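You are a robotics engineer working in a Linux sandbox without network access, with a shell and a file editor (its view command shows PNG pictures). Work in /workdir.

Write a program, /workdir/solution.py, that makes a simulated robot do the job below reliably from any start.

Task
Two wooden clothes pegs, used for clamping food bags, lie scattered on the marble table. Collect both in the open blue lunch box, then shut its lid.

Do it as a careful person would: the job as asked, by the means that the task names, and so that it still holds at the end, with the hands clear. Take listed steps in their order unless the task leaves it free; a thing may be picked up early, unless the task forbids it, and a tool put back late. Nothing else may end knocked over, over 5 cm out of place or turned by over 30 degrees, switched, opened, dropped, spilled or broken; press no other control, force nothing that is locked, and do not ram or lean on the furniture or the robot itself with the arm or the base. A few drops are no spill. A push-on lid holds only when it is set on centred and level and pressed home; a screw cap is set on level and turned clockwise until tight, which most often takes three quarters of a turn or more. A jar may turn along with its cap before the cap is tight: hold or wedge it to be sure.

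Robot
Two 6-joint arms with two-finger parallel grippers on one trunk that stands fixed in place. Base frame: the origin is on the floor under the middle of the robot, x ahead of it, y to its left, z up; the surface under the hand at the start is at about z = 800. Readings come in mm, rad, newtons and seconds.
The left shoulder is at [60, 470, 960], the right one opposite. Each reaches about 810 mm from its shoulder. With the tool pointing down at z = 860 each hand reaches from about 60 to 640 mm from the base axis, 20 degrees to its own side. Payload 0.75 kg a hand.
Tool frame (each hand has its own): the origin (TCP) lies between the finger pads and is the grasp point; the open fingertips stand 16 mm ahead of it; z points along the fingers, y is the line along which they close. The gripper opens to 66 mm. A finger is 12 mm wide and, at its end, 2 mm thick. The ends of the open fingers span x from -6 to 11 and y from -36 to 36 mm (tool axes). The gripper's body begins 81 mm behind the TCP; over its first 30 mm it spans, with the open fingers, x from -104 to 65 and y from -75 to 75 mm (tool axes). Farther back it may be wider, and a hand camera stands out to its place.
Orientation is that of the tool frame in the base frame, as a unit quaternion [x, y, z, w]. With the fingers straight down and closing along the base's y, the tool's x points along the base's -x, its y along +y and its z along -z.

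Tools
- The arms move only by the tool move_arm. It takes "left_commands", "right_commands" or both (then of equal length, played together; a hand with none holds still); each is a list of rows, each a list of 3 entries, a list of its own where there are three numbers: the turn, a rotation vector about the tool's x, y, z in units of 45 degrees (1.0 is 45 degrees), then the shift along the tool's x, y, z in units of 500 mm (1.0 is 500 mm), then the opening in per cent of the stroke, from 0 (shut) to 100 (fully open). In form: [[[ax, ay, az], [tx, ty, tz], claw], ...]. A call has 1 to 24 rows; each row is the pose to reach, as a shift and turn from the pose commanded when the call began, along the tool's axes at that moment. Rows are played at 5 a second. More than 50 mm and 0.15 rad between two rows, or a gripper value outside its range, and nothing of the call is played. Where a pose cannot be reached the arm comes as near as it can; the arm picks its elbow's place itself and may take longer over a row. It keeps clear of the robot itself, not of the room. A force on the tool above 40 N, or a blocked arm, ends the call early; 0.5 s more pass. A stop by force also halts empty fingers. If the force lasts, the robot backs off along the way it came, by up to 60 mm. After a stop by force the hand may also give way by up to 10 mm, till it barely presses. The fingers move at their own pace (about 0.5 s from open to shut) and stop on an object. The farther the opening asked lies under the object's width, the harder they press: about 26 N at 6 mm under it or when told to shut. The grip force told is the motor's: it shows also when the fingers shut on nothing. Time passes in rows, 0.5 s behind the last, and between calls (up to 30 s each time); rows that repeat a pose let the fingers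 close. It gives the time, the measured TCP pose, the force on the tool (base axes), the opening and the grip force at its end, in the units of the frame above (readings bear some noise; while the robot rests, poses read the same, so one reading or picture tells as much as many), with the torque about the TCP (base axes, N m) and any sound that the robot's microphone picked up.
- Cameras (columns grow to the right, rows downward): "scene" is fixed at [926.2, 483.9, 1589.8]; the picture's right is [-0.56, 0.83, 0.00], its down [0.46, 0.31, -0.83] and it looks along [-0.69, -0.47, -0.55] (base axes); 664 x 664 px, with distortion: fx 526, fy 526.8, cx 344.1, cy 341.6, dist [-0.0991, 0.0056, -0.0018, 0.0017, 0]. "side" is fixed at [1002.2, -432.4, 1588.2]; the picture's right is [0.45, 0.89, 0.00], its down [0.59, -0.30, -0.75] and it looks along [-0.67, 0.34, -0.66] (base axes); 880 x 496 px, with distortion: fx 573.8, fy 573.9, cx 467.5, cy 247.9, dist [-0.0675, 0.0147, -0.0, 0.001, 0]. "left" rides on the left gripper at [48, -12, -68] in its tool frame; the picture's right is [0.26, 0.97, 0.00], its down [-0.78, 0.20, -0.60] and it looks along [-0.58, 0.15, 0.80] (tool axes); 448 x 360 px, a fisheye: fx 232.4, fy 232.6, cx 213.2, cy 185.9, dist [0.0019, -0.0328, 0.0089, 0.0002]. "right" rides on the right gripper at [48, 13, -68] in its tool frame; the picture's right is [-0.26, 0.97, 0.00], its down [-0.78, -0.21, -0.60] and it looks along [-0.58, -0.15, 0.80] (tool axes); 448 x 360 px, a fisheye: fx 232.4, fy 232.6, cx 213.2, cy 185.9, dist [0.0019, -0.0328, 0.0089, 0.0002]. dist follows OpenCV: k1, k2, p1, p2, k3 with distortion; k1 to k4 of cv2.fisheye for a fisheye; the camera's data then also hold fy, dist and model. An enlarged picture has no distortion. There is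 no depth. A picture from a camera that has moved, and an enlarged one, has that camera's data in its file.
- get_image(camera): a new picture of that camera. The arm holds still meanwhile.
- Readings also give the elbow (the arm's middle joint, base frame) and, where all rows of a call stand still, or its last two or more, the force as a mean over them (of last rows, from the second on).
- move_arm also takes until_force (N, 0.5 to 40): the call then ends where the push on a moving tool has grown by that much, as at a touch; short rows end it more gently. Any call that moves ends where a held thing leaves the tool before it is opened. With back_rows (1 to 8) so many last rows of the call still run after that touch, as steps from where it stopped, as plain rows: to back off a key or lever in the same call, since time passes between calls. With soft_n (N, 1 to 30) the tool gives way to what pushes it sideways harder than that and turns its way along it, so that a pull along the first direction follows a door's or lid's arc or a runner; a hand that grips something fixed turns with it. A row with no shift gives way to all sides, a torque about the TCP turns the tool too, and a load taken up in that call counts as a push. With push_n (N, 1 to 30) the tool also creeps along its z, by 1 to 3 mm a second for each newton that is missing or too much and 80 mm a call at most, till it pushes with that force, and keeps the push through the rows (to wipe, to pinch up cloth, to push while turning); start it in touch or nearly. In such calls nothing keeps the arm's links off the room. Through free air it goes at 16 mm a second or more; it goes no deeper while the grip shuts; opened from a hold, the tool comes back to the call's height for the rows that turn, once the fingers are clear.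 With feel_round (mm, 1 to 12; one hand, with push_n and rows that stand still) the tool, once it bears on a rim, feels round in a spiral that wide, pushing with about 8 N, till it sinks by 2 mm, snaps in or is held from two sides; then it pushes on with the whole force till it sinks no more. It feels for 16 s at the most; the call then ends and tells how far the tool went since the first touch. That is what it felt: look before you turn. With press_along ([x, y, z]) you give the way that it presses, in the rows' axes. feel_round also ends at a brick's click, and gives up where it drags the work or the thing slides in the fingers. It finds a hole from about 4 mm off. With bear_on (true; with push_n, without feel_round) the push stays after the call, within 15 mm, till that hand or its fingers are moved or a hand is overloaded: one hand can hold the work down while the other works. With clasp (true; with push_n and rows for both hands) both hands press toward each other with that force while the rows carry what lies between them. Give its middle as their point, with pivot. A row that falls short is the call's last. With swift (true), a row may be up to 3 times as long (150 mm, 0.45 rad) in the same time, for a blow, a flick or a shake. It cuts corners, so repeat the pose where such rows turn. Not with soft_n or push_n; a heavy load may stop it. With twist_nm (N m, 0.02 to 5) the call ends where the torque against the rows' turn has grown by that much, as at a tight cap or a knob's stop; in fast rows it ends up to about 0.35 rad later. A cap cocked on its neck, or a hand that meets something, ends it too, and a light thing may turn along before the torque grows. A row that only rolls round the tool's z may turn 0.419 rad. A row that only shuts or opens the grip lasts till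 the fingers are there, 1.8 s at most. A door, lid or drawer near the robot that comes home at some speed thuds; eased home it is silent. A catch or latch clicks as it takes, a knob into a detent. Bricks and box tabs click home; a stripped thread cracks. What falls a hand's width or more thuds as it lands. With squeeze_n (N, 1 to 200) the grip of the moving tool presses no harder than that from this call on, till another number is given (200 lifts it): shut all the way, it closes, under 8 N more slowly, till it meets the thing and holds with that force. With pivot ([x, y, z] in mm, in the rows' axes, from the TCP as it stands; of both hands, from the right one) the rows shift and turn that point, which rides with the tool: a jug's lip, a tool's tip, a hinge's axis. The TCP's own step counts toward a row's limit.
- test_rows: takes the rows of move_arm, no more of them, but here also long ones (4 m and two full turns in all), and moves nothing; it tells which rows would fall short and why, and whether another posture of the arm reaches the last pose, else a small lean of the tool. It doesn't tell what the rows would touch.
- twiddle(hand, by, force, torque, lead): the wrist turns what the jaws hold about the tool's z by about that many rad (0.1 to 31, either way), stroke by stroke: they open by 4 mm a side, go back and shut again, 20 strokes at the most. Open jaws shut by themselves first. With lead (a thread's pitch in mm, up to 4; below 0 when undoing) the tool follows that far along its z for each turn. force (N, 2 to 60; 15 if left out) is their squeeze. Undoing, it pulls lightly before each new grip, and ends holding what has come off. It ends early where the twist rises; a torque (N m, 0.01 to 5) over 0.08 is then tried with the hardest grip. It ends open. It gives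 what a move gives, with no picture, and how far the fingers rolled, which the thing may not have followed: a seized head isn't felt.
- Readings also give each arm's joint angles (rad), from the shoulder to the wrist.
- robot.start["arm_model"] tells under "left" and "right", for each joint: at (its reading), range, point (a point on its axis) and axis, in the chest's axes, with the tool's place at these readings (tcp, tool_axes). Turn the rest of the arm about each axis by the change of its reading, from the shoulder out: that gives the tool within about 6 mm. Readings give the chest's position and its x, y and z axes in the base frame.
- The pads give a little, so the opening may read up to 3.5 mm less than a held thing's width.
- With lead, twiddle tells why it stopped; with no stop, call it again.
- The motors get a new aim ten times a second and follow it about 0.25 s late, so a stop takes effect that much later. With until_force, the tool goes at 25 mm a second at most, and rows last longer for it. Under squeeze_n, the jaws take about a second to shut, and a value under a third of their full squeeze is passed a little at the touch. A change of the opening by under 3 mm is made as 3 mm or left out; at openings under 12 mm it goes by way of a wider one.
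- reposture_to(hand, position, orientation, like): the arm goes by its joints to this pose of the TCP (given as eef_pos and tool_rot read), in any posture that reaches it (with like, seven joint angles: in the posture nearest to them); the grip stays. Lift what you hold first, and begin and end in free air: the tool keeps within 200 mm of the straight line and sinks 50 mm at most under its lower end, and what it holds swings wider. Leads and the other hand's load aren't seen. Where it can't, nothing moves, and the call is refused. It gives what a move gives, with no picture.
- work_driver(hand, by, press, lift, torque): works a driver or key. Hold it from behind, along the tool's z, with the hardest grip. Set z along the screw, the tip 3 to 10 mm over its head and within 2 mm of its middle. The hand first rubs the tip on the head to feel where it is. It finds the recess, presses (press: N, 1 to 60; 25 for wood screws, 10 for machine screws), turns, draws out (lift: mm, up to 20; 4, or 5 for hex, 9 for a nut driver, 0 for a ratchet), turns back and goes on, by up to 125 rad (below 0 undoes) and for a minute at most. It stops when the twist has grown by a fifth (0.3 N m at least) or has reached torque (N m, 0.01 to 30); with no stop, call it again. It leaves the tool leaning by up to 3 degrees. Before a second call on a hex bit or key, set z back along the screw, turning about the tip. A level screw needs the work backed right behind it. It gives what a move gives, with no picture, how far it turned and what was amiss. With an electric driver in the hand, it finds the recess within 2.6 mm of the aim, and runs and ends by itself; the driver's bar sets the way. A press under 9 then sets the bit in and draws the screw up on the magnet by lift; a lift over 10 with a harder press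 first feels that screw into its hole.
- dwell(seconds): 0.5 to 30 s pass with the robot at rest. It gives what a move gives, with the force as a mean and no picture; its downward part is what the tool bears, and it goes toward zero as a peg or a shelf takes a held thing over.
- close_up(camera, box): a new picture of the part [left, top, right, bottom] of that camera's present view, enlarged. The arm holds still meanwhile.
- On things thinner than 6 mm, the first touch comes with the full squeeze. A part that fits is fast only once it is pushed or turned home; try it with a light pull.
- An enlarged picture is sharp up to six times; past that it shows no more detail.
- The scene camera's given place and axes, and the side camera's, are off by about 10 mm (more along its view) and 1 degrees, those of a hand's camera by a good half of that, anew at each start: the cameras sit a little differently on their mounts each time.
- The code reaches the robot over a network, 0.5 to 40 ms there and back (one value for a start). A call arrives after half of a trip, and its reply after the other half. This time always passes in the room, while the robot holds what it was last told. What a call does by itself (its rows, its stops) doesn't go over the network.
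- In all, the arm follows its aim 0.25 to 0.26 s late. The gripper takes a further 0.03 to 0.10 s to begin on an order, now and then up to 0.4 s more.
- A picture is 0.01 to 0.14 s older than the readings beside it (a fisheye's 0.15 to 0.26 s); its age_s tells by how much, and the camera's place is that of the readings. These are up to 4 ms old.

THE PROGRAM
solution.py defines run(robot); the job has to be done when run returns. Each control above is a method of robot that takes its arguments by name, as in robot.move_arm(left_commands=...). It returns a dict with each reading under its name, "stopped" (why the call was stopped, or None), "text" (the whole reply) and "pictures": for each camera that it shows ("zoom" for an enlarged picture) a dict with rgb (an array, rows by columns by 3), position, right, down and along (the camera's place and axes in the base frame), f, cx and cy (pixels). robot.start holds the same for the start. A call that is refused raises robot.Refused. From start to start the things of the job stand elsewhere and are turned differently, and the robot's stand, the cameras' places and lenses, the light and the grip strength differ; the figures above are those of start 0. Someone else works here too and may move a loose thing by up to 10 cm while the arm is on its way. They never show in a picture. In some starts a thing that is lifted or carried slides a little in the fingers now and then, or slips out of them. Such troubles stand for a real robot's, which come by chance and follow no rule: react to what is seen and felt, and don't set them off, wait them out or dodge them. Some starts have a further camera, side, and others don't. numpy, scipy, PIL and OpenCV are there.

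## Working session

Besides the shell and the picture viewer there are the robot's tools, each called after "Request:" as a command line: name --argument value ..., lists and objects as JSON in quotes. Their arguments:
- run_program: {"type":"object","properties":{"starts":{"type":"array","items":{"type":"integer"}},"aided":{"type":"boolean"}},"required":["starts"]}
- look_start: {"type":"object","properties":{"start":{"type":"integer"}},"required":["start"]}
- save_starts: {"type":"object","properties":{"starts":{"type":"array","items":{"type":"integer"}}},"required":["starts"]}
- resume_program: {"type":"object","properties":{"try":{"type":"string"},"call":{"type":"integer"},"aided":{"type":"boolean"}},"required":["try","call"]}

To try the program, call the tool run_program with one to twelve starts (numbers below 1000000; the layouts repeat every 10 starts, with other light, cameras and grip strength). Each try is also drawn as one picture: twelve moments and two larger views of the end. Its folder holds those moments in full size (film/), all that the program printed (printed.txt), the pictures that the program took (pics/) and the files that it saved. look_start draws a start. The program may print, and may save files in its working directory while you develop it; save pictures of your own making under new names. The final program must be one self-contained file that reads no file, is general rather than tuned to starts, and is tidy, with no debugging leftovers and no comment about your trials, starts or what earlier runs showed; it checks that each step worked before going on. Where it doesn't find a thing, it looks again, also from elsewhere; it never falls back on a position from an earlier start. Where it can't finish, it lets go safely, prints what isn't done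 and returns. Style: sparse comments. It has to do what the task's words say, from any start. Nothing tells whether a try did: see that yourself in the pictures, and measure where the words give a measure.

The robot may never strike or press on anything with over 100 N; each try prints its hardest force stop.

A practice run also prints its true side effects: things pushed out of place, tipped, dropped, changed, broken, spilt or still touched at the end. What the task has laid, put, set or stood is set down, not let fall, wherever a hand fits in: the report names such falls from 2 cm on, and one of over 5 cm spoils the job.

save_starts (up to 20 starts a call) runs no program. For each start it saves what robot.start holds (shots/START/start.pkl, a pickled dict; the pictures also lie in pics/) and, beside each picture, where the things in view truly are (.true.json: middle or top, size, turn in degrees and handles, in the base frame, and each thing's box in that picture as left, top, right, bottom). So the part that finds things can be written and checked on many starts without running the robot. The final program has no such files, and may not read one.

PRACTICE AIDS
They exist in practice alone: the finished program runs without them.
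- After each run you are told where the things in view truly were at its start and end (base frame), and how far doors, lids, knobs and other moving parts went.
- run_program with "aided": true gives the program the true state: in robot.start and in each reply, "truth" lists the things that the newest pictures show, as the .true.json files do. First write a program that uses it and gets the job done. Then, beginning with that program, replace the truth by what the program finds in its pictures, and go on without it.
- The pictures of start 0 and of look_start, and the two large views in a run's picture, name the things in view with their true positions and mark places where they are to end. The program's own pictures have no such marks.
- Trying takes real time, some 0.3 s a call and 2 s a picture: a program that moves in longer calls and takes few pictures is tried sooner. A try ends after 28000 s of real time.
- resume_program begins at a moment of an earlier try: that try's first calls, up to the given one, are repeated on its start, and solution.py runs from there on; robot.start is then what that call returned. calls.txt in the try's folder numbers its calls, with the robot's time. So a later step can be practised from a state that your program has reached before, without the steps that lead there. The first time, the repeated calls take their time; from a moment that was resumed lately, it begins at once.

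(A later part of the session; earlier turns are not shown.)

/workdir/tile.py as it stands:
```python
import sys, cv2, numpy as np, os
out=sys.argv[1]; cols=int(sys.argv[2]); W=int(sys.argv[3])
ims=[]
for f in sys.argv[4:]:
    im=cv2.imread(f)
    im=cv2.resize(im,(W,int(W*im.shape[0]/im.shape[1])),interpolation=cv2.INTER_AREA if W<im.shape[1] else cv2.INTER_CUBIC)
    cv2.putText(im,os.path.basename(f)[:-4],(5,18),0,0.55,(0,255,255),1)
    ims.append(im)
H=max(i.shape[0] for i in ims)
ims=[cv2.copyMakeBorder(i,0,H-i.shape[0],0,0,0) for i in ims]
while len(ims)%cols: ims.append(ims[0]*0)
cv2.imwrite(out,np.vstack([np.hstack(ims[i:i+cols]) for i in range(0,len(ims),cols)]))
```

View /workdir/v/a.png

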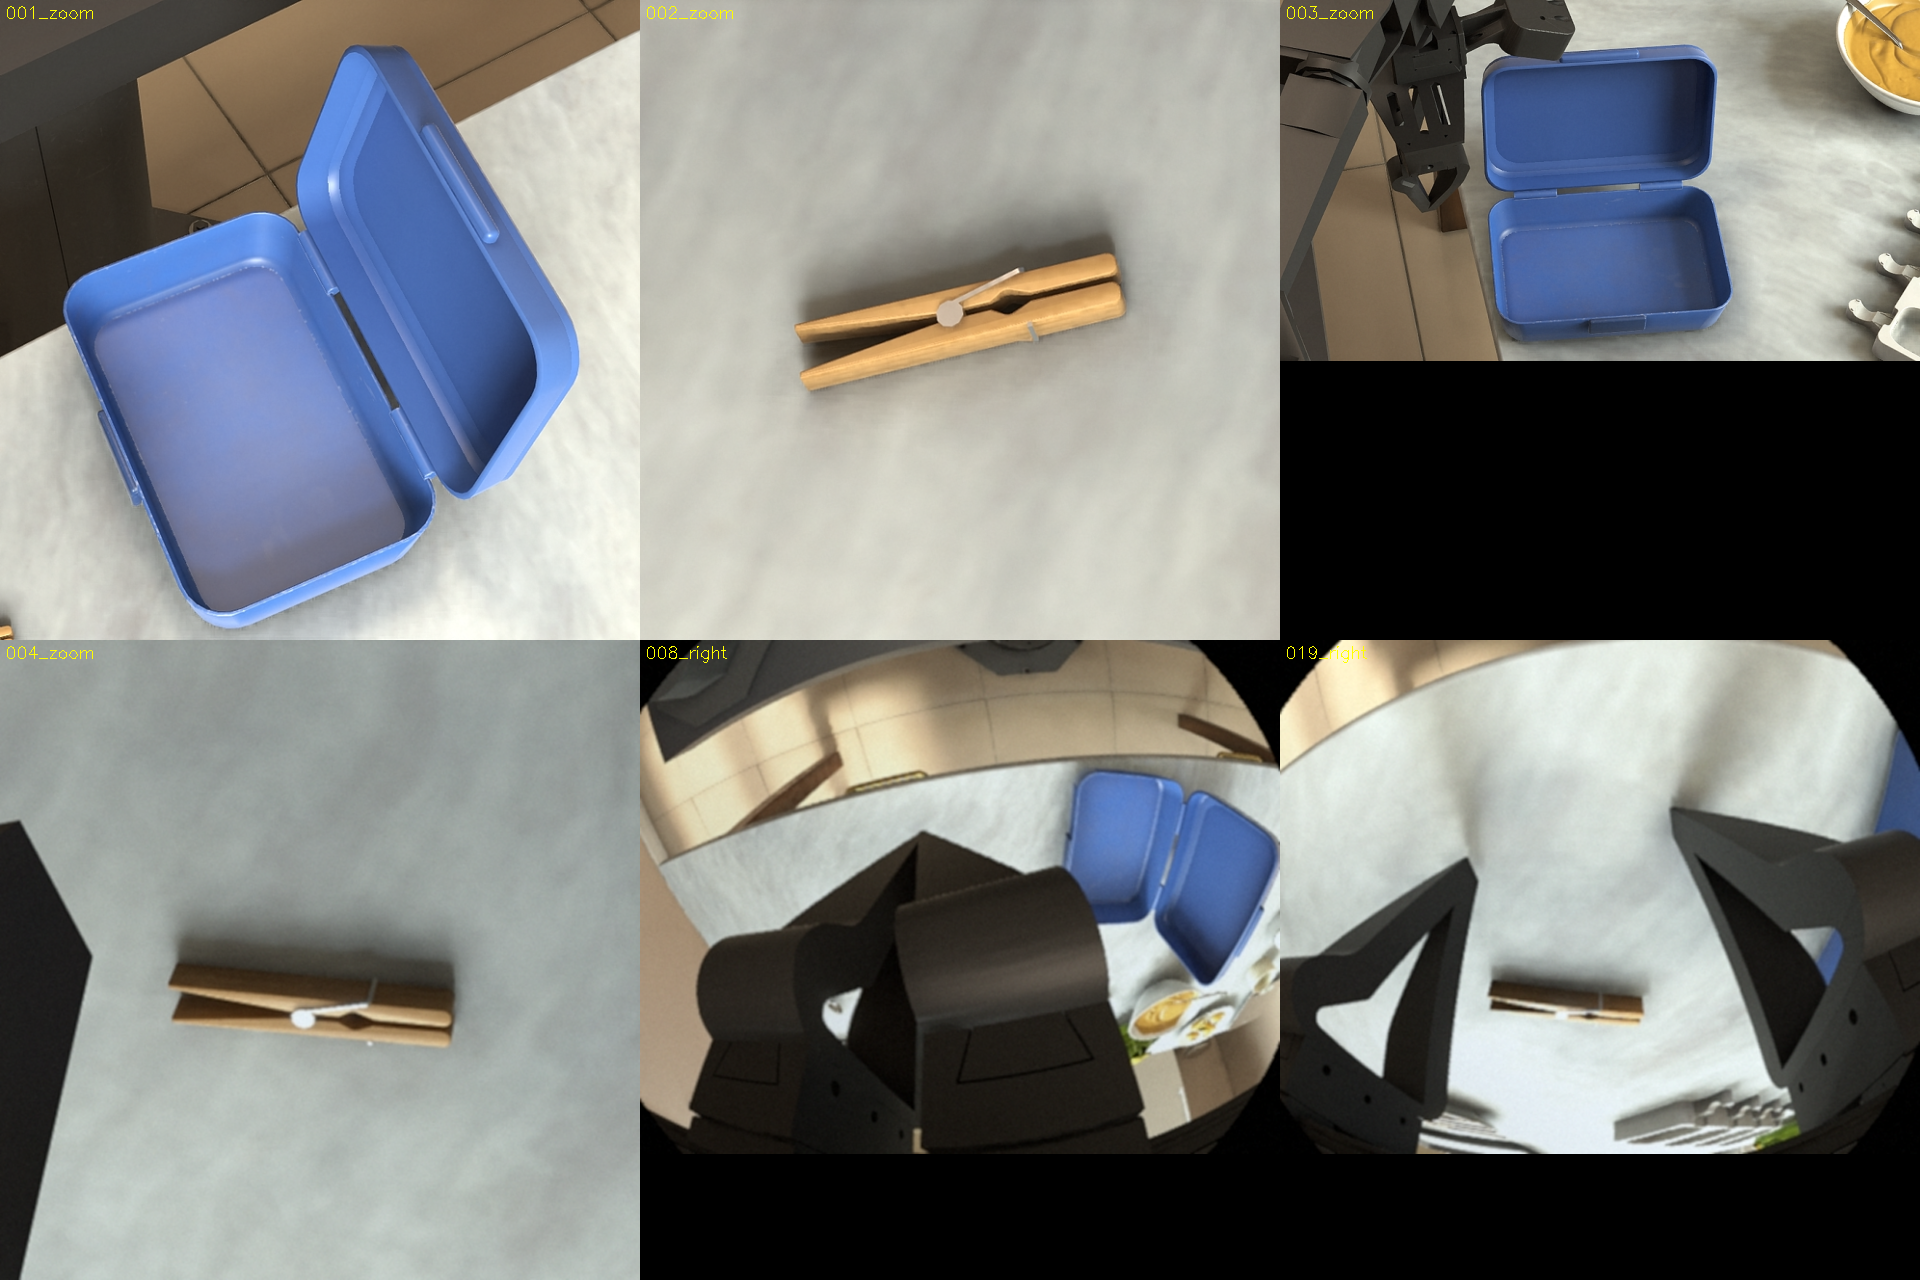

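View /workdir/runs/002_start1/film.png

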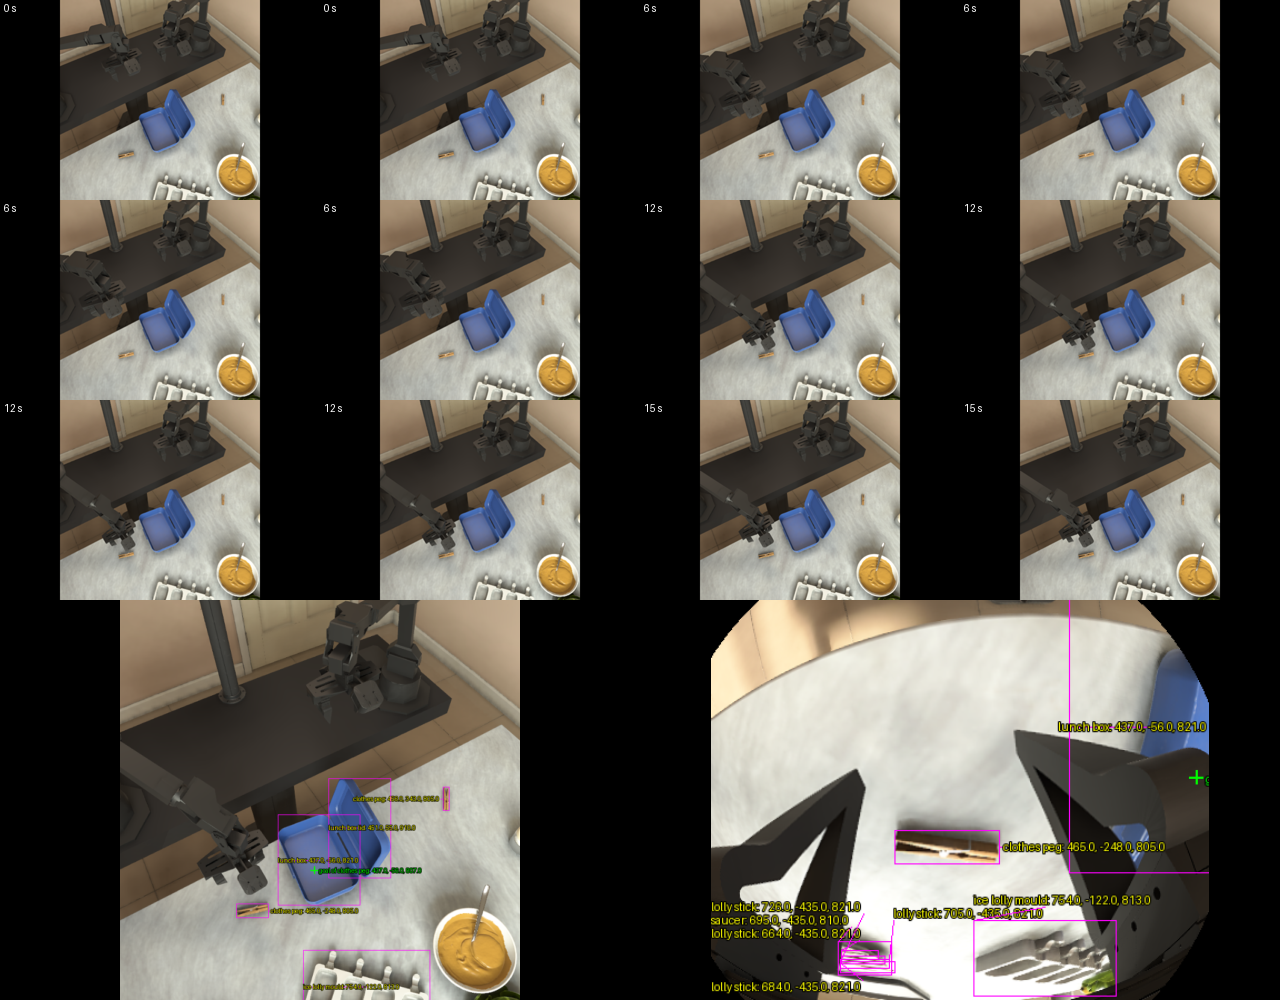

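```bash
cd /workdir; cat > base0.py <<'E'
import numpy as np, cv2, pickle, time
from scipy.spatial.transform import Rotation as Rot

UP = np.array([0., 0., 1.])
DOWN_R = np.diag([-1., 1., -1.])

def rotv(v): return Rot.from_rotvec(v).as_matrix()
def vrot(R): return Rot.from_matrix(R).as_rotvec()
def tool(yaw, tilt=0., az=0.):
    return rotv(tilt*np.array([np.sin(az), -np.cos(az), 0])) @ rotv([0,0,yaw]) @ DOWN_R

def project(pic, P):
    d = np.asarray(P, float) - pic['position']
    x, y, z = d @ pic['right'], d @ pic['down'], d @ pic['along']
    k = pic.get('dist')
    if pic.get('model') == 'fisheye':
        r = np.hypot(x, y) + 1e-9
        t = np.arctan2(r, z)
        s = t*(1+k[0]*t**2+k[1]*t**4+k[2]*t**6+k[3]*t**8)/r
        x, y = x*s, y*s
    else:
        x, y = x/z, y/z
        if k is not None:
            r2 = x*x+y*y
            s = 1+k[0]*r2+k[1]*r2**2+k[4]*r2**3
            x, y = x*s+2*k[2]*x*y+k[3]*(r2+2*x*x), y*s+k[2]*(r2+2*y*y)+2*k[3]*x*y
    return np.stack([pic['f']*x+pic['cx'], pic.get('fy', pic['f'])*y+pic['cy']], -1)

class Hand:
    def __init__(s, robot, name):
        s.robot, s.name = robot, name
        s.read(robot.start); s.cp, s.cR = s.p.copy(), s.R.copy(); s.claw = 100
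    def read(s, r):
        s.r = r
        s.p = np.array(r[s.name+'_eef_pos']); s.R = Rot.from_quat(r[s.name+'_tool_rot']).as_matrix()
        s.F = np.array(r[s.name+'_force']); s.w = r[s.name+'_width']
    def rows(s, poses, **kw):
        rows = [[list(vrot(s.cR.T@R)/(np.pi/4)), list(s.cR.T@(p-s.cp)/500), s.claw] for p, R in poses]
        r = s.robot.move_arm(**{s.name+'_commands': rows}, **kw)
        s.read(r)
        if r['stopped']:
            print('STOP', r['stopped'])
            s.cp, s.cR = s.p.copy(), s.R.copy()
        else: s.cp, s.cR = np.array(poses[-1][0], float), poses[-1][1]
        return r
    def go(s, p, R=None, step=35, **kw):
        R = s.cR if R is None else R
        p = np.array(p, float); w = vrot(s.cR.T@R)
        n = int(max(1, np.ceil(np.linalg.norm(p-s.cp)/step), np.ceil(np.linalg.norm(w)/0.13)))
        poses = [(s.cp+(p-s.cp)*t, s.cR@rotv(w*t)) for t in np.arange(1, n+1)/n]
        for i in range(0, n, 24):
            r = s.rows(poses[i:i+24], **kw)
            if r['stopped']: break
        return r
    def grip(s, claw, **kw):
        s.claw = claw
        return s.rows([(s.cp, s.cR)]*2, **kw)

def zoom_at(robot, pic, cam, P, pad=10):
    uv = project(pic, P); lo, hi = uv.min(0)-pad, uv.max(0)+pad
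    H, W = pic['rgb'].shape[:2]
    return robot.close_up(camera=cam, box=[int(max(0,lo[0])), int(max(0,lo[1])), int(min(W,hi[0])), int(min(H,hi[1]))])

def truth(r, name): return [t for t in r['truth'] if t['name']==name]
E
cat > exp.py <<'E'
def run(robot):
    s = robot.start
    b = truth(s,'lunch box')[0]; lid = truth(s,'lunch box lid')[0]
    c = np.array(b['centre']); c[2]=800
    yaw = np.radians(b['yaw']); u=np.array([np.cos(yaw),np.sin(yaw),0]); v=np.cross(UP,u)
    log=[]
    H = {n: Hand(robot,n) for n in ('left','right')}
    for n,h in H.items():
        sg = 1 if n=='left' else -1
        h.go([h.p[0],h.p[1],max(h.p[2],1110)])
        h.go([280,sg*470,1130])
    P = [c+a*u*115+bb*v+z*UP for a in(-1,1) for bb,z in ((-80,0),(-80,45),(140,0),(140,190))]
    for cam in ('scene','side'):
        if cam in s['pictures']:
            r=zoom_at(robot,s['pictures'][cam],cam,P,25); log.append((cam,r))
            r=robot.get_image(camera=cam); log.append((cam,r))
    for n,h in H.items():
        sg = 1 if n=='left' else -1
        S=np.array([60,sg*470,800.]); d=c-S; L=np.linalg.norm(d); az=np.arctan2(d[1],d[0])
        if L>750: continue
        for back,z,tilt,dy in ((60,1120,0,0),(60,1120,0,0.9),(60,1120,0,-0.9),(140,1080,0.3,0),(200,1050,0.6,0)):
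            rr=min(L-back,480+200*np.sin(tilt))
            h.go(S+d/L*rr+UP*(z-800), tool(az+dy,tilt,az))
            robot.dwell(seconds=0.5)
            r=robot.get_image(camera=n); log.append((n,r))
        h.go([h.cp[0],h.cp[1],1110])
        h.go([280,sg*470,1130],tool(0))
    pickle.dump((dict(s),[(n,dict(r)) for n,r in log]),open('log.pkl','wb'))
E
cat base0.py exp.py > solution.py
```

```text
(no output)
```

Request:
run_program --starts '[0,1,2,3,4,5,6,7,8,9]' --aided true

```text
start 0: the program ran to its end; ended at 22 s after 25 calls; force stops 0; side effects: none; picture: runs/003_start0/film.png
truly, at the start (base frame, mm): clothes peg middle [404.0, -16.0, 805.0], turned 146.0 degrees; lunch box middle [334.0, -299.0, 821.0], turned 158.0 degrees; clothes peg middle [435.0, -495.0, 805.0], turned 129.0 degrees; lunch box lid middle [291.0, -403.0, 910.0], turned to 105.0 degrees (shut 0.0, open 105.0); dial middle [570.0, 420.0, 848.0], turned to 0.0 degrees (shut 0.0, open 355.0); banana middle [550.0, 580.0, 819.0], turned -78.0 degrees; kitchen timer middle [570.0, 420.0, 817.0], turned -102.0 degrees
truly, at the end (base frame, mm): clothes peg middle [404.0, -16.0, 805.0], turned 146.0 degrees; lunch box middle [334.0, -299.0, 821.0], turned 158.0 degrees; clothes peg middle [435.0, -495.0, 805.0], turned 129.0 degrees; lunch box lid middle [291.0, -403.0, 910.0], turned to 105.0 degrees (shut 0.0, open 105.0); dial middle [570.0, 420.0, 848.0], turned to 0.0 degrees (shut 0.0, open 355.0); lolly stick middle [564.0, -435.0, 821.0], turned -87.0 degrees; banana middle [550.0, 580.0, 819.0], turned -78.0 degrees; kitchen timer middle [570.0, 420.0, 817.0], turned -102.0 degrees; lolly stick middle [584.0, -435.0, 821.0], turned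 -92.0 degrees
truly, parts that move: lunch box lid turns from 0 (shut) to 105 (open) degrees: 105 at the start, 105 to 105 on the way, 105 at the end; dial turns from 0 (shut) to 355 (open) degrees: 0 at the start, 0 to 0 on the way, 0 at the end

start 1: the program ran to its end; ended at 47 s after 42 calls; force stops 0; side effects: none; picture: runs/003_start1/film.png
truly, at the start (base frame, mm): clothes peg middle [456.0, 343.0, 805.0], turned -41.0 degrees; lunch box middle [437.0, -56.0, 821.0], turned -7.0 degrees; clothes peg middle [465.0, -248.0, 805.0], turned 73.0 degrees; lunch box lid middle [451.0, 55.0, 910.0], turned to 105.0 degrees (shut 0.0, open 105.0)
truly, at the end (base frame, mm): clothes peg middle [456.0, 343.0, 805.0], turned -41.0 degrees; lunch box middle [437.0, -56.0, 821.0], turned -7.0 degrees; clothes peg middle [465.0, -248.0, 805.0], turned 73.0 degrees; lunch box lid middle [451.0, 55.0, 910.0], turned to 105.0 degrees (shut 0.0, open 105.0)
truly, parts that move: lunch box lid turns from 0 (shut) to 105 (open) degrees: 105 at the start, 105 to 105 on the way, 105 at the end; cutlery drawer slides from 0 (shut) to 340 (open) mm: 0 at the start, 0 to 0 on the way, 0 at the end

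start 2: the program ran to its end; ended at 47 s after 42 calls; force stops 0; side effects: none; picture: runs/003_start2/film.png
truly, at the start (base frame, mm): clothes peg middle [445.0, 291.0, 805.0], turned -137.0 degrees; lunch box middle [411.0, -50.0, 821.0], turned -111.0 degrees; clothes peg middle [484.0, -251.0, 805.0], turned -37.0 degrees; lunch box lid middle [516.0, -90.0, 910.0], turned to 105.0 degrees (shut 0.0, open 105.0); lolly stick middle [614.0, -335.0, 821.0], turned -87.0 degrees
truly, at the end (base frame, mm): clothes peg middle [445.0, 291.0, 805.0], turned -137.0 degrees; lunch box middle [411.0, -50.0, 821.0], turned -111.0 degrees; clothes peg middle [484.0, -251.0, 805.0], turned -37.0 degrees; lunch box lid middle [516.0, -90.0, 910.0], turned to 105.0 degrees (shut 0.0, open 105.0); dial middle [620.0, 520.0, 848.0], turned to 0.0 degrees (shut 0.0, open 355.0)
truly, parts that move: lunch box lid turns from 0 (shut) to 105 (open) degrees: 105 at the start, 105 to 105 on the way, 105 at the end; dial turns from 0 (shut) to 355 (open) degrees: 0 at the start, 0 to 0 on the way, 0 at the end; linen drawer slides from 0 (shut) to 340 (open) mm: 0 at the start, 0 to 0 on the way, 0 at the end

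start 3: the program ran to its end; ended at 48 s after 42 calls; force stops 0; side effects: none; picture: runs/003_start3/film.png
truly, at the start (base frame, mm): clothes peg middle [386.0, 278.0, 805.0], turned 167.0 degrees; lunch box middle [346.0, 3.0, 821.0], turned 158.0 degrees; clothes peg middle [472.0, -180.0, 805.0], turned 158.0 degrees; lunch box lid middle [304.0, -101.0, 910.0], turned to 105.0 degrees (shut 0.0, open 105.0)
truly, at the end (base frame, mm): clothes peg middle [386.0, 278.0, 805.0], turned 167.0 degrees; lunch box middle [346.0, 3.0, 821.0], turned 158.0 degrees; clothes peg middle [472.0, -180.0, 805.0], turned 158.0 degrees; lunch box lid middle [304.0, -101.0, 910.0], turned to 105.0 degrees (shut 0.0, open 105.0); dial middle [570.0, 470.0, 848.0], turned to 0.0 degrees (shut 0.0, open 355.0); kitchen timer middle [570.0, 470.0, 817.0], turned -102.0 degrees; lolly stick middle [564.0, -385.0, 821.0], turned -87.0 degrees; banana middle [550.0, 630.0, 819.0], turned -78.0 degrees; lolly stick middle [584.0, -385.0, 821.0], turned -92.0 degrees
truly, parts that move: lunch box lid turns from 0 (shut) to 105 (open) degrees: 105 at the start, 105 to 105 on the way, 105 at the end; dial turns from 0 (shut) to 355 (open) degrees: 0 at the start, 0 to 0 on the way, 0 at the end

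start 4: the program ran to its end; ended at 47 s after 42 calls; force stops 0; side effects: none; picture: runs/003_start4/film.png
truly, at the start (base frame, mm): clothes peg middle [279.0, 256.0, 805.0], turned 171.0 degrees; lunch box middle [367.0, 106.0, 821.0], turned -146.0 degrees; clothes peg middle [456.0, -158.0, 805.0], turned 114.0 degrees; lunch box lid middle [430.0, 14.0, 910.0], turned to 105.0 degrees (shut 0.0, open 105.0)
truly, at the end (base frame, mm): clothes peg middle [279.0, 256.0, 805.0], turned 171.0 degrees; lunch box middle [367.0, 106.0, 821.0], turned -146.0 degrees; clothes peg middle [456.0, -158.0, 805.0], turned 114.0 degrees; lunch box lid middle [430.0, 14.0, 910.0], turned to 105.0 degrees (shut 0.0, open 105.0); dial middle [570.0, 520.0, 848.0], turned to 0.0 degrees (shut 0.0, open 355.0); kitchen timer middle [570.0, 520.0, 817.0], turned -102.0 degrees; lolly stick middle [564.0, -335.0, 821.0], turned -87.0 degrees
truly, parts that move: lunch box lid turns from 0 (shut) to 105 (open) degrees: 105 at the start, 105 to 105 on the way, 105 at the end; dial turns from 0 (shut) to 355 (open) degrees: 0 at the start, 0 to 0 on the way, 0 at the end; cutlery drawer slides from 0 (shut) to 340 (open) mm: 0 at the start, 0 to 0 on the way, 0 at the end; linen drawer slides from 0 (shut) to 340 (open) mm: 0 at the start, 0 to 0 on the way, 0 at the end

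start 5: the program ran to its end; ended at 43 s after 42 calls; force stops 0; side effects: none; picture: runs/003_start5/film.png
truly, at the start (base frame, mm): clothes peg middle [561.0, 273.0, 805.0], turned -91.0 degrees; lunch box middle [432.0, 150.0, 821.0], turned 93.0 degrees; clothes peg middle [460.0, -39.0, 805.0], turned -7.0 degrees; lunch box lid middle [320.0, 144.0, 910.0], turned to 105.0 degrees (shut 0.0, open 105.0)
truly, at the end (base frame, mm): clothes peg middle [561.0, 273.0, 805.0], turned -91.0 degrees; lunch box middle [432.0, 150.0, 821.0], turned 93.0 degrees; clothes peg middle [460.0, -39.0, 805.0], turned -7.0 degrees; lunch box lid middle [320.0, 144.0, 910.0], turned to 105.0 degrees (shut 0.0, open 105.0); dial middle [620.0, 470.0, 848.0], turned to 0.0 degrees (shut 0.0, open 355.0)
truly, parts that move: lunch box lid turns from 0 (shut) to 105 (open) degrees: 105 at the start, 105 to 105 on the way, 105 at the end; dial turns from 0 (shut) to 355 (open) degrees: 0 at the start, 0 to 0 on the way, 0 at the end; cutlery drawer slides from 0 (shut) to 340 (open) mm: 0 at the start, 0 to 0 on the way, 0 at the end

start 6: the program ran to its end; ended at 46 s after 42 calls; force stops 0; side effects: none; picture: runs/003_start6/film.png
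truly, at the start (base frame, mm): clothes peg middle [468.0, 72.0, 805.0], turned -23.0 degrees; lunch box middle [367.0, -124.0, 821.0], turned -50.0 degrees; clothes peg middle [289.0, -427.0, 805.0], turned 162.0 degrees; lunch box lid middle [452.0, -51.0, 910.0], turned to 105.0 degrees (shut 0.0, open 105.0); lolly stick middle [564.0, -335.0, 821.0], turned -87.0 degrees; lolly stick middle [584.0, -335.0, 821.0], turned -92.0 degrees; lolly stick middle [605.0, -335.0, 821.0], turned -88.0 degrees; saucer middle [595.0, -335.0, 810.0], turned -90.0 degrees; lolly stick middle [626.0, -335.0, 821.0], turned -94.0 degrees; teaspoon middle [580.0, -470.0, 807.0], turned 5.0 degrees
truly, at the end (base frame, mm): clothes peg middle [468.0, 72.0, 805.0], turned -23.0 degrees; lunch box middle [367.0, -124.0, 821.0], turned -50.0 degrees; clothes peg middle [289.0, -427.0, 805.0], turned 162.0 degrees; lunch box lid middle [452.0, -51.0, 910.0], turned to 105.0 degrees (shut 0.0, open 105.0); dial middle [570.0, 520.0, 848.0], turned to 0.0 degrees (shut 0.0, open 355.0); lolly stick middle [564.0, -335.0, 821.0], turned -87.0 degrees
truly, parts that move: lunch box lid turns from 0 (shut) to 105 (open) degrees: 105 at the start, 105 to 105 on the way, 105 at the end; dial turns from 0 (shut) to 355 (open) degrees: 0 at the start, 0 to 0 on the way, 0 at the end; linen drawer slides from 0 (shut) to 340 (open) mm: 0 at the start, 0 to 0 on the way, 0 at the end

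start 7: the program ran to its end; ended at 47 s after 42 calls; force stops 0; side effects: none; picture: runs/003_start7/film.png
truly, at the start (base frame, mm): clothes peg middle [537.0, 56.0, 805.0], turned 132.0 degrees; lunch box middle [439.0, -128.0, 821.0], turned 109.0 degrees; clothes peg middle [358.0, -337.0, 805.0], turned -176.0 degrees; lunch box lid middle [334.0, -165.0, 910.0], turned to 105.0 degrees (shut 0.0, open 105.0); lolly stick middle [614.0, -435.0, 821.0], turned -87.0 degrees; lolly stick middle [634.0, -435.0, 821.0], turned -92.0 degrees; lolly stick middle [655.0, -435.0, 821.0], turned -88.0 degrees; saucer middle [645.0, -435.0, 810.0], turned -90.0 degrees; lolly stick middle [676.0, -435.0, 821.0], turned -94.0 degrees; teaspoon middle [630.0, -570.0, 807.0], turned 5.0 degrees
truly, at the end (base frame, mm): clothes peg middle [537.0, 56.0, 805.0], turned 132.0 degrees; lunch box middle [439.0, -128.0, 821.0], turned 109.0 degrees; clothes peg middle [358.0, -337.0, 805.0], turned -176.0 degrees; lunch box lid middle [334.0, -165.0, 910.0], turned to 105.0 degrees (shut 0.0, open 105.0); dial middle [620.0, 420.0, 848.0], turned to 0.0 degrees (shut 0.0, open 355.0); banana middle [600.0, 580.0, 819.0], turned -78.0 degrees
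truly, parts that move: lunch box lid turns from 0 (shut) to 105 (open) degrees: 105 at the start, 105 to 105 on the way, 105 at the end; dial turns from 0 (shut) to 355 (open) degrees: 0 at the start, 0 to 0 on the way, 0 at the end; linen drawer slides from 0 (shut) to 340 (open) mm: 0 at the start, 0 to 0 on the way, 0 at the end

start 8: the program ran to its end; ended at 47 s after 42 calls; force stops 0; side effects: none; picture: runs/003_start8/film.png
truly, at the start (base frame, mm): clothes peg middle [432.0, 292.0, 805.0], turned -101.0 degrees; lunch box middle [421.0, 19.0, 821.0], turned 39.0 degrees; clothes peg middle [468.0, -217.0, 805.0], turned -51.0 degrees; lunch box lid middle [351.0, 106.0, 910.0], turned to 105.0 degrees (shut 0.0, open 105.0)
truly, at the end (base frame, mm): clothes peg middle [432.0, 292.0, 805.0], turned -101.0 degrees; lunch box middle [421.0, 19.0, 821.0], turned 39.0 degrees; clothes peg middle [468.0, -217.0, 805.0], turned -51.0 degrees; lunch box lid middle [351.0, 106.0, 910.0], turned to 105.0 degrees (shut 0.0, open 105.0); dial middle [620.0, 520.0, 848.0], turned to 0.0 degrees (shut 0.0, open 355.0)
truly, parts that move: lunch box lid turns from 0 (shut) to 105 (open) degrees: 105 at the start, 105 to 105 on the way, 105 at the end; dial turns from 0 (shut) to 355 (open) degrees: 0 at the start, 0 to 0 on the way, 0 at the end

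start 9: the program ran to its end; ended at 47 s after 42 calls; force stops 0; side effects: none; picture: runs/003_start9/film.png
truly, at the start (base frame, mm): clothes peg middle [380.0, 153.0, 805.0], turned -83.0 degrees; lunch box middle [465.0, -11.0, 821.0], turned -88.0 degrees; clothes peg middle [419.0, -174.0, 805.0], turned -11.0 degrees; lunch box lid middle [577.0, -8.0, 910.0], turned to 105.0 degrees (shut 0.0, open 105.0)
truly, at the end (base frame, mm): clothes peg middle [380.0, 153.0, 805.0], turned -83.0 degrees; lunch box middle [465.0, -11.0, 821.0], turned -88.0 degrees; clothes peg middle [419.0, -174.0, 805.0], turned -11.0 degrees; lunch box lid middle [577.0, -8.0, 910.0], turned to 105.0 degrees (shut 0.0, open 105.0)
truly, parts that move: lunch box lid turns from 0 (shut) to 105 (open) degrees: 105 at the start, 105 to 105 on the way, 105 at the end; dial turns from 0 (shut) to 355 (open) degrees: 0 at the start, 0 to 0 on the way, 0 at the end
```

```bash
cd /workdir; ls runs/003_start1 runs/003_start1/pics | tr '\n' ' '; python3 tile.py v/a.png 5 400 $(for i in 0 2 3 5 6 7 8 9; do ls runs/003_start$i/pics/*zoom.png; done) runs/003_start1/pics/0[1-3]*_left.png
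```

```text
runs/003_start1: calls.txt film film.png log.pkl pics printed.txt solution.py  runs/003_start1/pics: 000_left.json 000_left.png 000_right.json 000_right.png 000_scene.json 000_scene.png 000_side.json 000_side.png 006_zoom.json 006_zoom.png 007_scene.json 007_scene.png 008_zoom.json 008_zoom.png 009_side.json 009_side.png 012_left.json 012_left.png 016_left.json 016_left.png 020_left.json 020_left.png 023_left.json 023_left.png 027_left.json 027_left.png 033_right.json 033_right.png 036_right.json 036_right.png 040_right.json 040_right.png 043_right.json 043_right.png 047_right.json 047_right.png 
```

View /workdir/v/a.png

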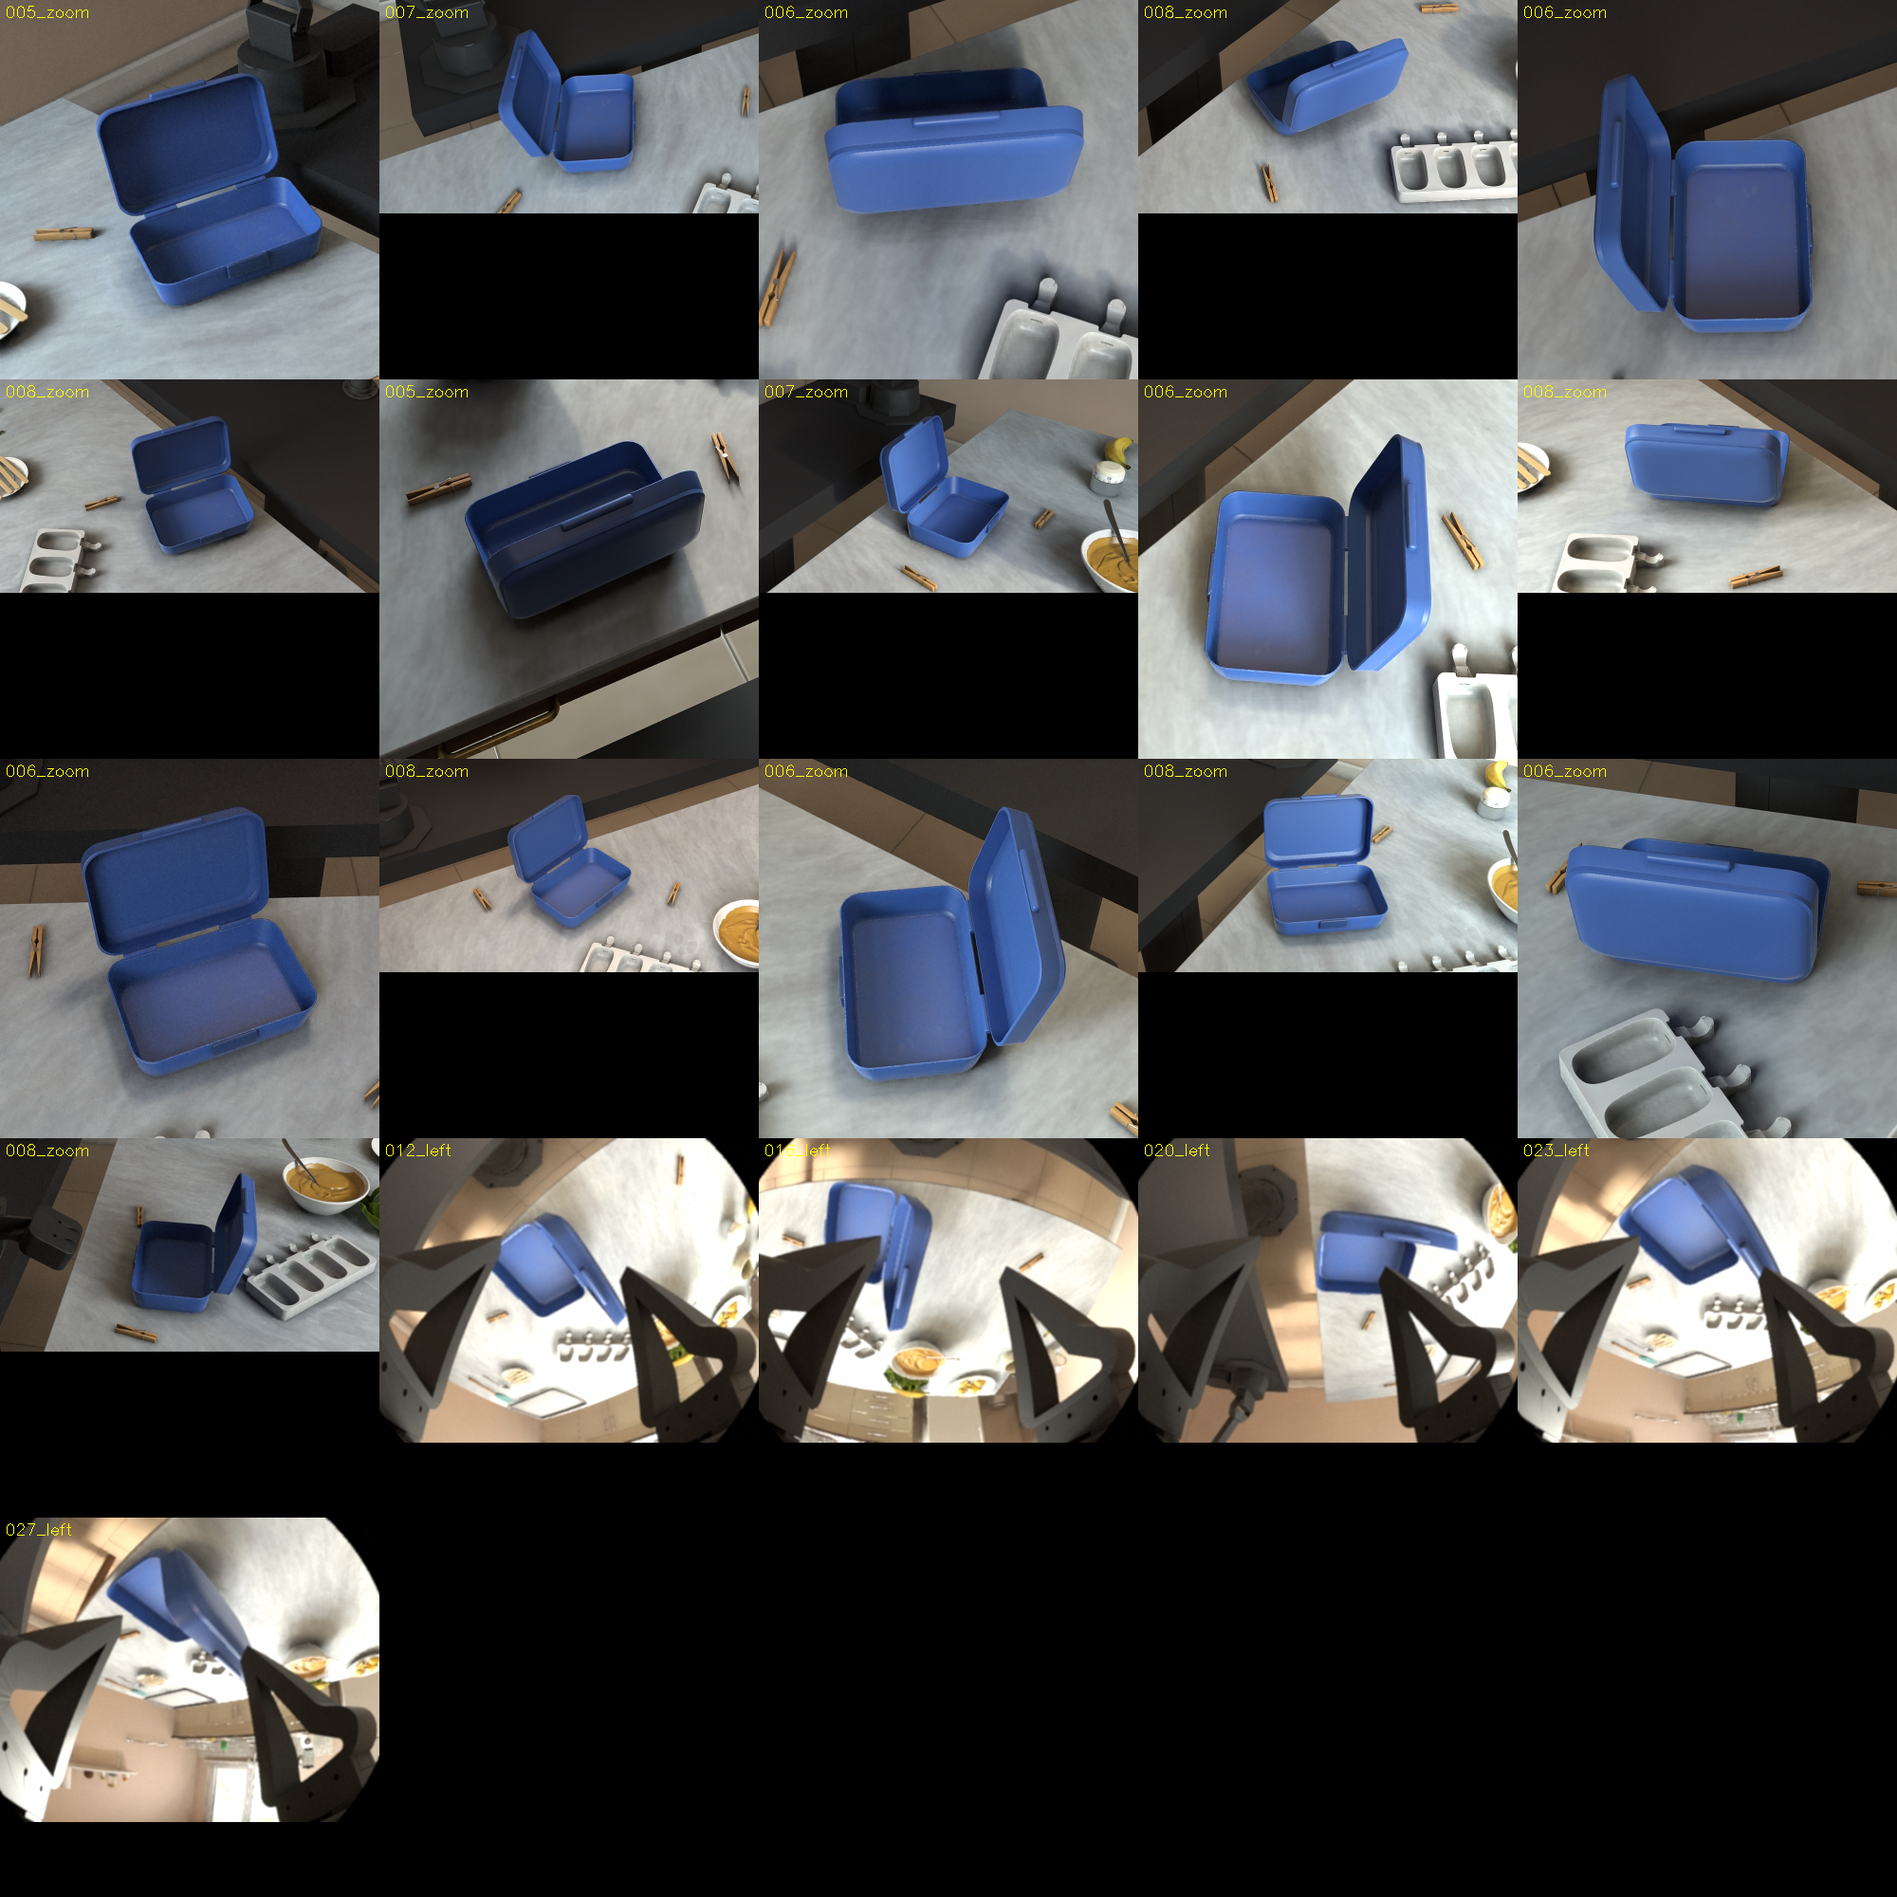

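```bash
cd /workdir; cat > fitshape.py <<'E'
import pickle, glob, numpy as np, cv2
from scipy.optimize import least_squares
from base0 import *
def rays(pic, uv):
    uv=np.asarray(uv,float).reshape(-1,2)
    x=(uv[:,0]-pic['cx'])/pic['f']; y=(uv[:,1]-pic['cy'])/pic.get('fy',pic['f']); k=pic.get('dist')
    if pic.get('model')=='fisheye':
        rd=np.hypot(x,y)+1e-9; t=rd.copy()
        for _ in range(8): t=rd/(1+k[0]*t**2+k[1]*t**4+k[2]*t**6+k[3]*t**8)
        d=np.stack([x/rd*np.sin(t),y/rd*np.sin(t),np.cos(t)],1)
    else:
        if k is not None:
            x,y=cv2.undistortPoints(np.stack([x,y],1)[:,None],np.eye(3),np.array(k))[:,0].T
        d=np.stack([x,y,np.ones_like(x)],1); d/=np.linalg.norm(d,axis=1)[:,None]
    return d@np.array([pic['right'],pic['down'],pic['along']])
def blue(rgb):
    f=cv2.GaussianBlur(rgb.astype(np.float32),(0,0),0.7)
    R,G,B=f[...,0],f[...,1],f[...,2]
    return ((B-R)/(B+R+12)>0.19)&((B-G)/(B+G+12)>0.10)
def ring(a,b,r,n=5):
    t=np.linspace(0,np.pi/2,n); q=np.stack([a-r+r*np.cos(t),b-r+r*np.sin(t)],1)
    return np.vstack([q*[1,1],q*[-1,1],q*[-1,-1],q*[1,-1]])
def lay(xy,z): return np.c_[xy,np.full(len(xy),z)]
def model(s,ang):
    A,B,r,A0,B0,r0,A1,B1,r1,z1,h1,A2,B2,r2,h2,pv,off=s
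    body=np.vstack([lay(ring(A,B,r),43),lay(ring(A0,B0,r0),2)])
    lid=np.vstack([lay(ring(A1,B1,r1),z1),lay(ring(A1-1,B1-1,r1),h1),lay(ring(A2,B2,r2),h2)])
    def tr(L):
        al=pv-L[:,1]+off; n=L[:,2]
        return np.stack([L[:,0],pv-al*np.cos(ang)+n*np.sin(ang),44+al*np.sin(ang)+n*np.cos(ang)],1)
    return body,tr(lid)
def sdist(V,Q):
    h=V[cv2.convexHull(V.astype(np.float32)*1000,returnPoints=False)[:,0]]
    e=np.roll(h,-1,0)-h; n=np.stack([e[:,1],-e[:,0]],1); n/=np.linalg.norm(n,axis=1)[:,None]+1e-12
    return (Q@n.T-(h*n).sum(1)).max(1)
if __name__=='__main__':
    data=[]
    for d in sorted(glob.glob('runs/003_*')):
        s,log=pickle.load(open(d+'/log.pkl','rb'))
        b=truth(s,'lunch box')[0]; lid=truth(s,'lunch box lid')[0]
        for n,r in log:
            if 'zoom' not in r['pictures']: continue
            pic=r['pictures']['zoom']; m=blue(pic['rgb']).astype(np.uint8)
            cs,_=cv2.findContours(m,cv2.RETR_EXTERNAL,cv2.CHAIN_APPROX_NONE)
            cs=[c for c in cs if cv2.contourArea(c)>2000]
            c=np.vstack(cs)[::5,0]
            data.append((pic,rays(pic,c),np.array(b['centre'][:2]+[800.]),np.radians(b['yaw']),c,d))
    s0=np.array([105,69,22,98,62,18,106,70,23,0,25,96,60,15,35,71.3,0])
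    def res1(s,k,e,draw=False):
        pic,D,c,yaw,_,_=data[k]
        M=np.array([pic['right'],pic['down'],pic['along']]); Q=D@M.T; Q=Q[:,:2]/Q[:,2:]
        out=[];VV=[]
        for V in model(s,np.radians(105)):
            W=(V@rotv([0,0,yaw+e[3]]).T+c+e[:3]-pic['position'])@M.T
            out.append(sdist(W[:,:2]/W[:,2:],Q)); VV.append(W[:,:2]/W[:,2:]*pic['f']+[pic['cx'],pic['cy']])
        if draw: return VV
        return np.r_[np.minimum(*out)*np.linalg.norm(c-pic['position']),e[:3]/8,e[3]/0.01]
    E=np.zeros((len(data),4)); s=s0.copy()
    for k in range(len(data)): E[k]=least_squares(lambda e:res1(s,k,e),E[k],loss='soft_l1',x_scale=[1,1,1,.01]).x
    from scipy.sparse import lil_matrix
    L=[len(res1(s,k,E[k])) for k in range(len(data))]; J=lil_matrix((sum(L)+len(s),len(s)+E.size),dtype=int); J[:,:len(s)]=1
    o=0
    for k,l in enumerate(L): J[o:o+l,len(s)+4*k:len(s)+4*k+4]=1; o+=l
    w=np.full(len(s),0.2); w[15]=20; w[0]=3
    f=lambda x:np.concatenate([res1(x[:len(s)],k,x[len(s)+4*k:len(s)+4*k+4]) for k in range(len(data))]+[(x[:len(s)]-s0)*w])
    x=least_squares(f,np.r_[s,E.ravel()],jac_sparsity=J,loss='cauchy',f_scale=1,x_scale='jac',max_nfev=60,diff_step=None).x
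    s=x[:len(s)]; E=x[len(s):].reshape(-1,4)
    print(dict(zip('A,B,r,A0,B0,r0,A1,B1,r1,z1,h1,A2,B2,r2,h2,pv,off'.split(','),s.round(1).tolist())))
    for k in range(len(data)):
        print(data[k][5],(E[k]*[1,1,1,57.3]).round(1),np.median(abs(res1(s,k,E[k]))).round(2))
        im=data[k][0]['rgb'][:,:,::-1].copy()
        for p in data[k][4]: cv2.circle(im,tuple(map(int,p)),1,(0,0,255),-1)
        for V in res1(s,k,E[k],True): cv2.polylines(im,[cv2.convexHull((V*16).astype(np.int32))],True,(0,255,0),1,cv2.LINE_AA,4)
        cv2.imwrite(f'v/f{k:02d}.png',im)
E
python3 fitshape.py; python3 tile.py v/a.png 3 600 v/f00.png v/f02.png v/f04.png v/f10.png v/f16.png v/f18.png
```

```text
{'A': 106.4, 'B': 69.7, 'r': 23.1, 'A0': 100.4, 'B0': 61.9, 'r0': 23.0, 'A1': 105.8, 'B1': 69.0, 'r1': 23.5, 'z1': 2.3, 'h1': 25.9, 'A2': 94.5, 'B2': 58.1, 'r2': 21.1, 'h2': 33.1, 'pv': 71.3, 'off': 1.1}
runs/003_start0 [-17.9   2.5 -10.8  -2.2] 0.55
runs/003_start0 [-12.1  -7.    6.5  -0.4] 0.66
runs/003_start1 [-21.1  19.2 -12.6  -1.4] 0.27
runs/003_start1 [ 21.8  13.7 -18.8  -0.5] 0.59
runs/003_start2 [-32.4  22.3 -17.6  -0.7] 0.39
runs/003_start2 [-30.4  37.8 -33.    1.3] 0.53
runs/003_start3 [ -9.7  -2.9 -36.2  -0.5] 0.57
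runs/003_start3 [-12.2 -10.5 -17.3  -1. ] 0.54
runs/003_start4 [ 26.3 -20.6 -46.3   0.6] 0.69
runs/003_start4 [-16.6   0.7 -13.5   0.4] 0.4
runs/003_start5 [ 85.2 -19.4 -96.9   0.5] 3.39
runs/003_start5 [-13.1  11.1 -12.3   0.4] 0.73
runs/003_start6 [-26.3  22.5 -47.5   0.1] 0.29
runs/003_start6 [-28.8 -49.1 -32.8   1.2] 1.9
runs/003_start7 [-8.   9.5 -4.2 -0.2] 0.35
runs/003_start7 [-31.7  15.6 -17.4   0.3] 0.58
runs/003_start8 [ 0.3  5.4 19.1 -1.3] 0.37
runs/003_start8 [-5.3 10.5 -7.5 -0.8] 0.67
runs/003_start9 [-34.3 -23.3 -28.6  -2.1] 1.23
runs/003_start9 [  6.   23.9 -15.5  -0.6] 0.46
```

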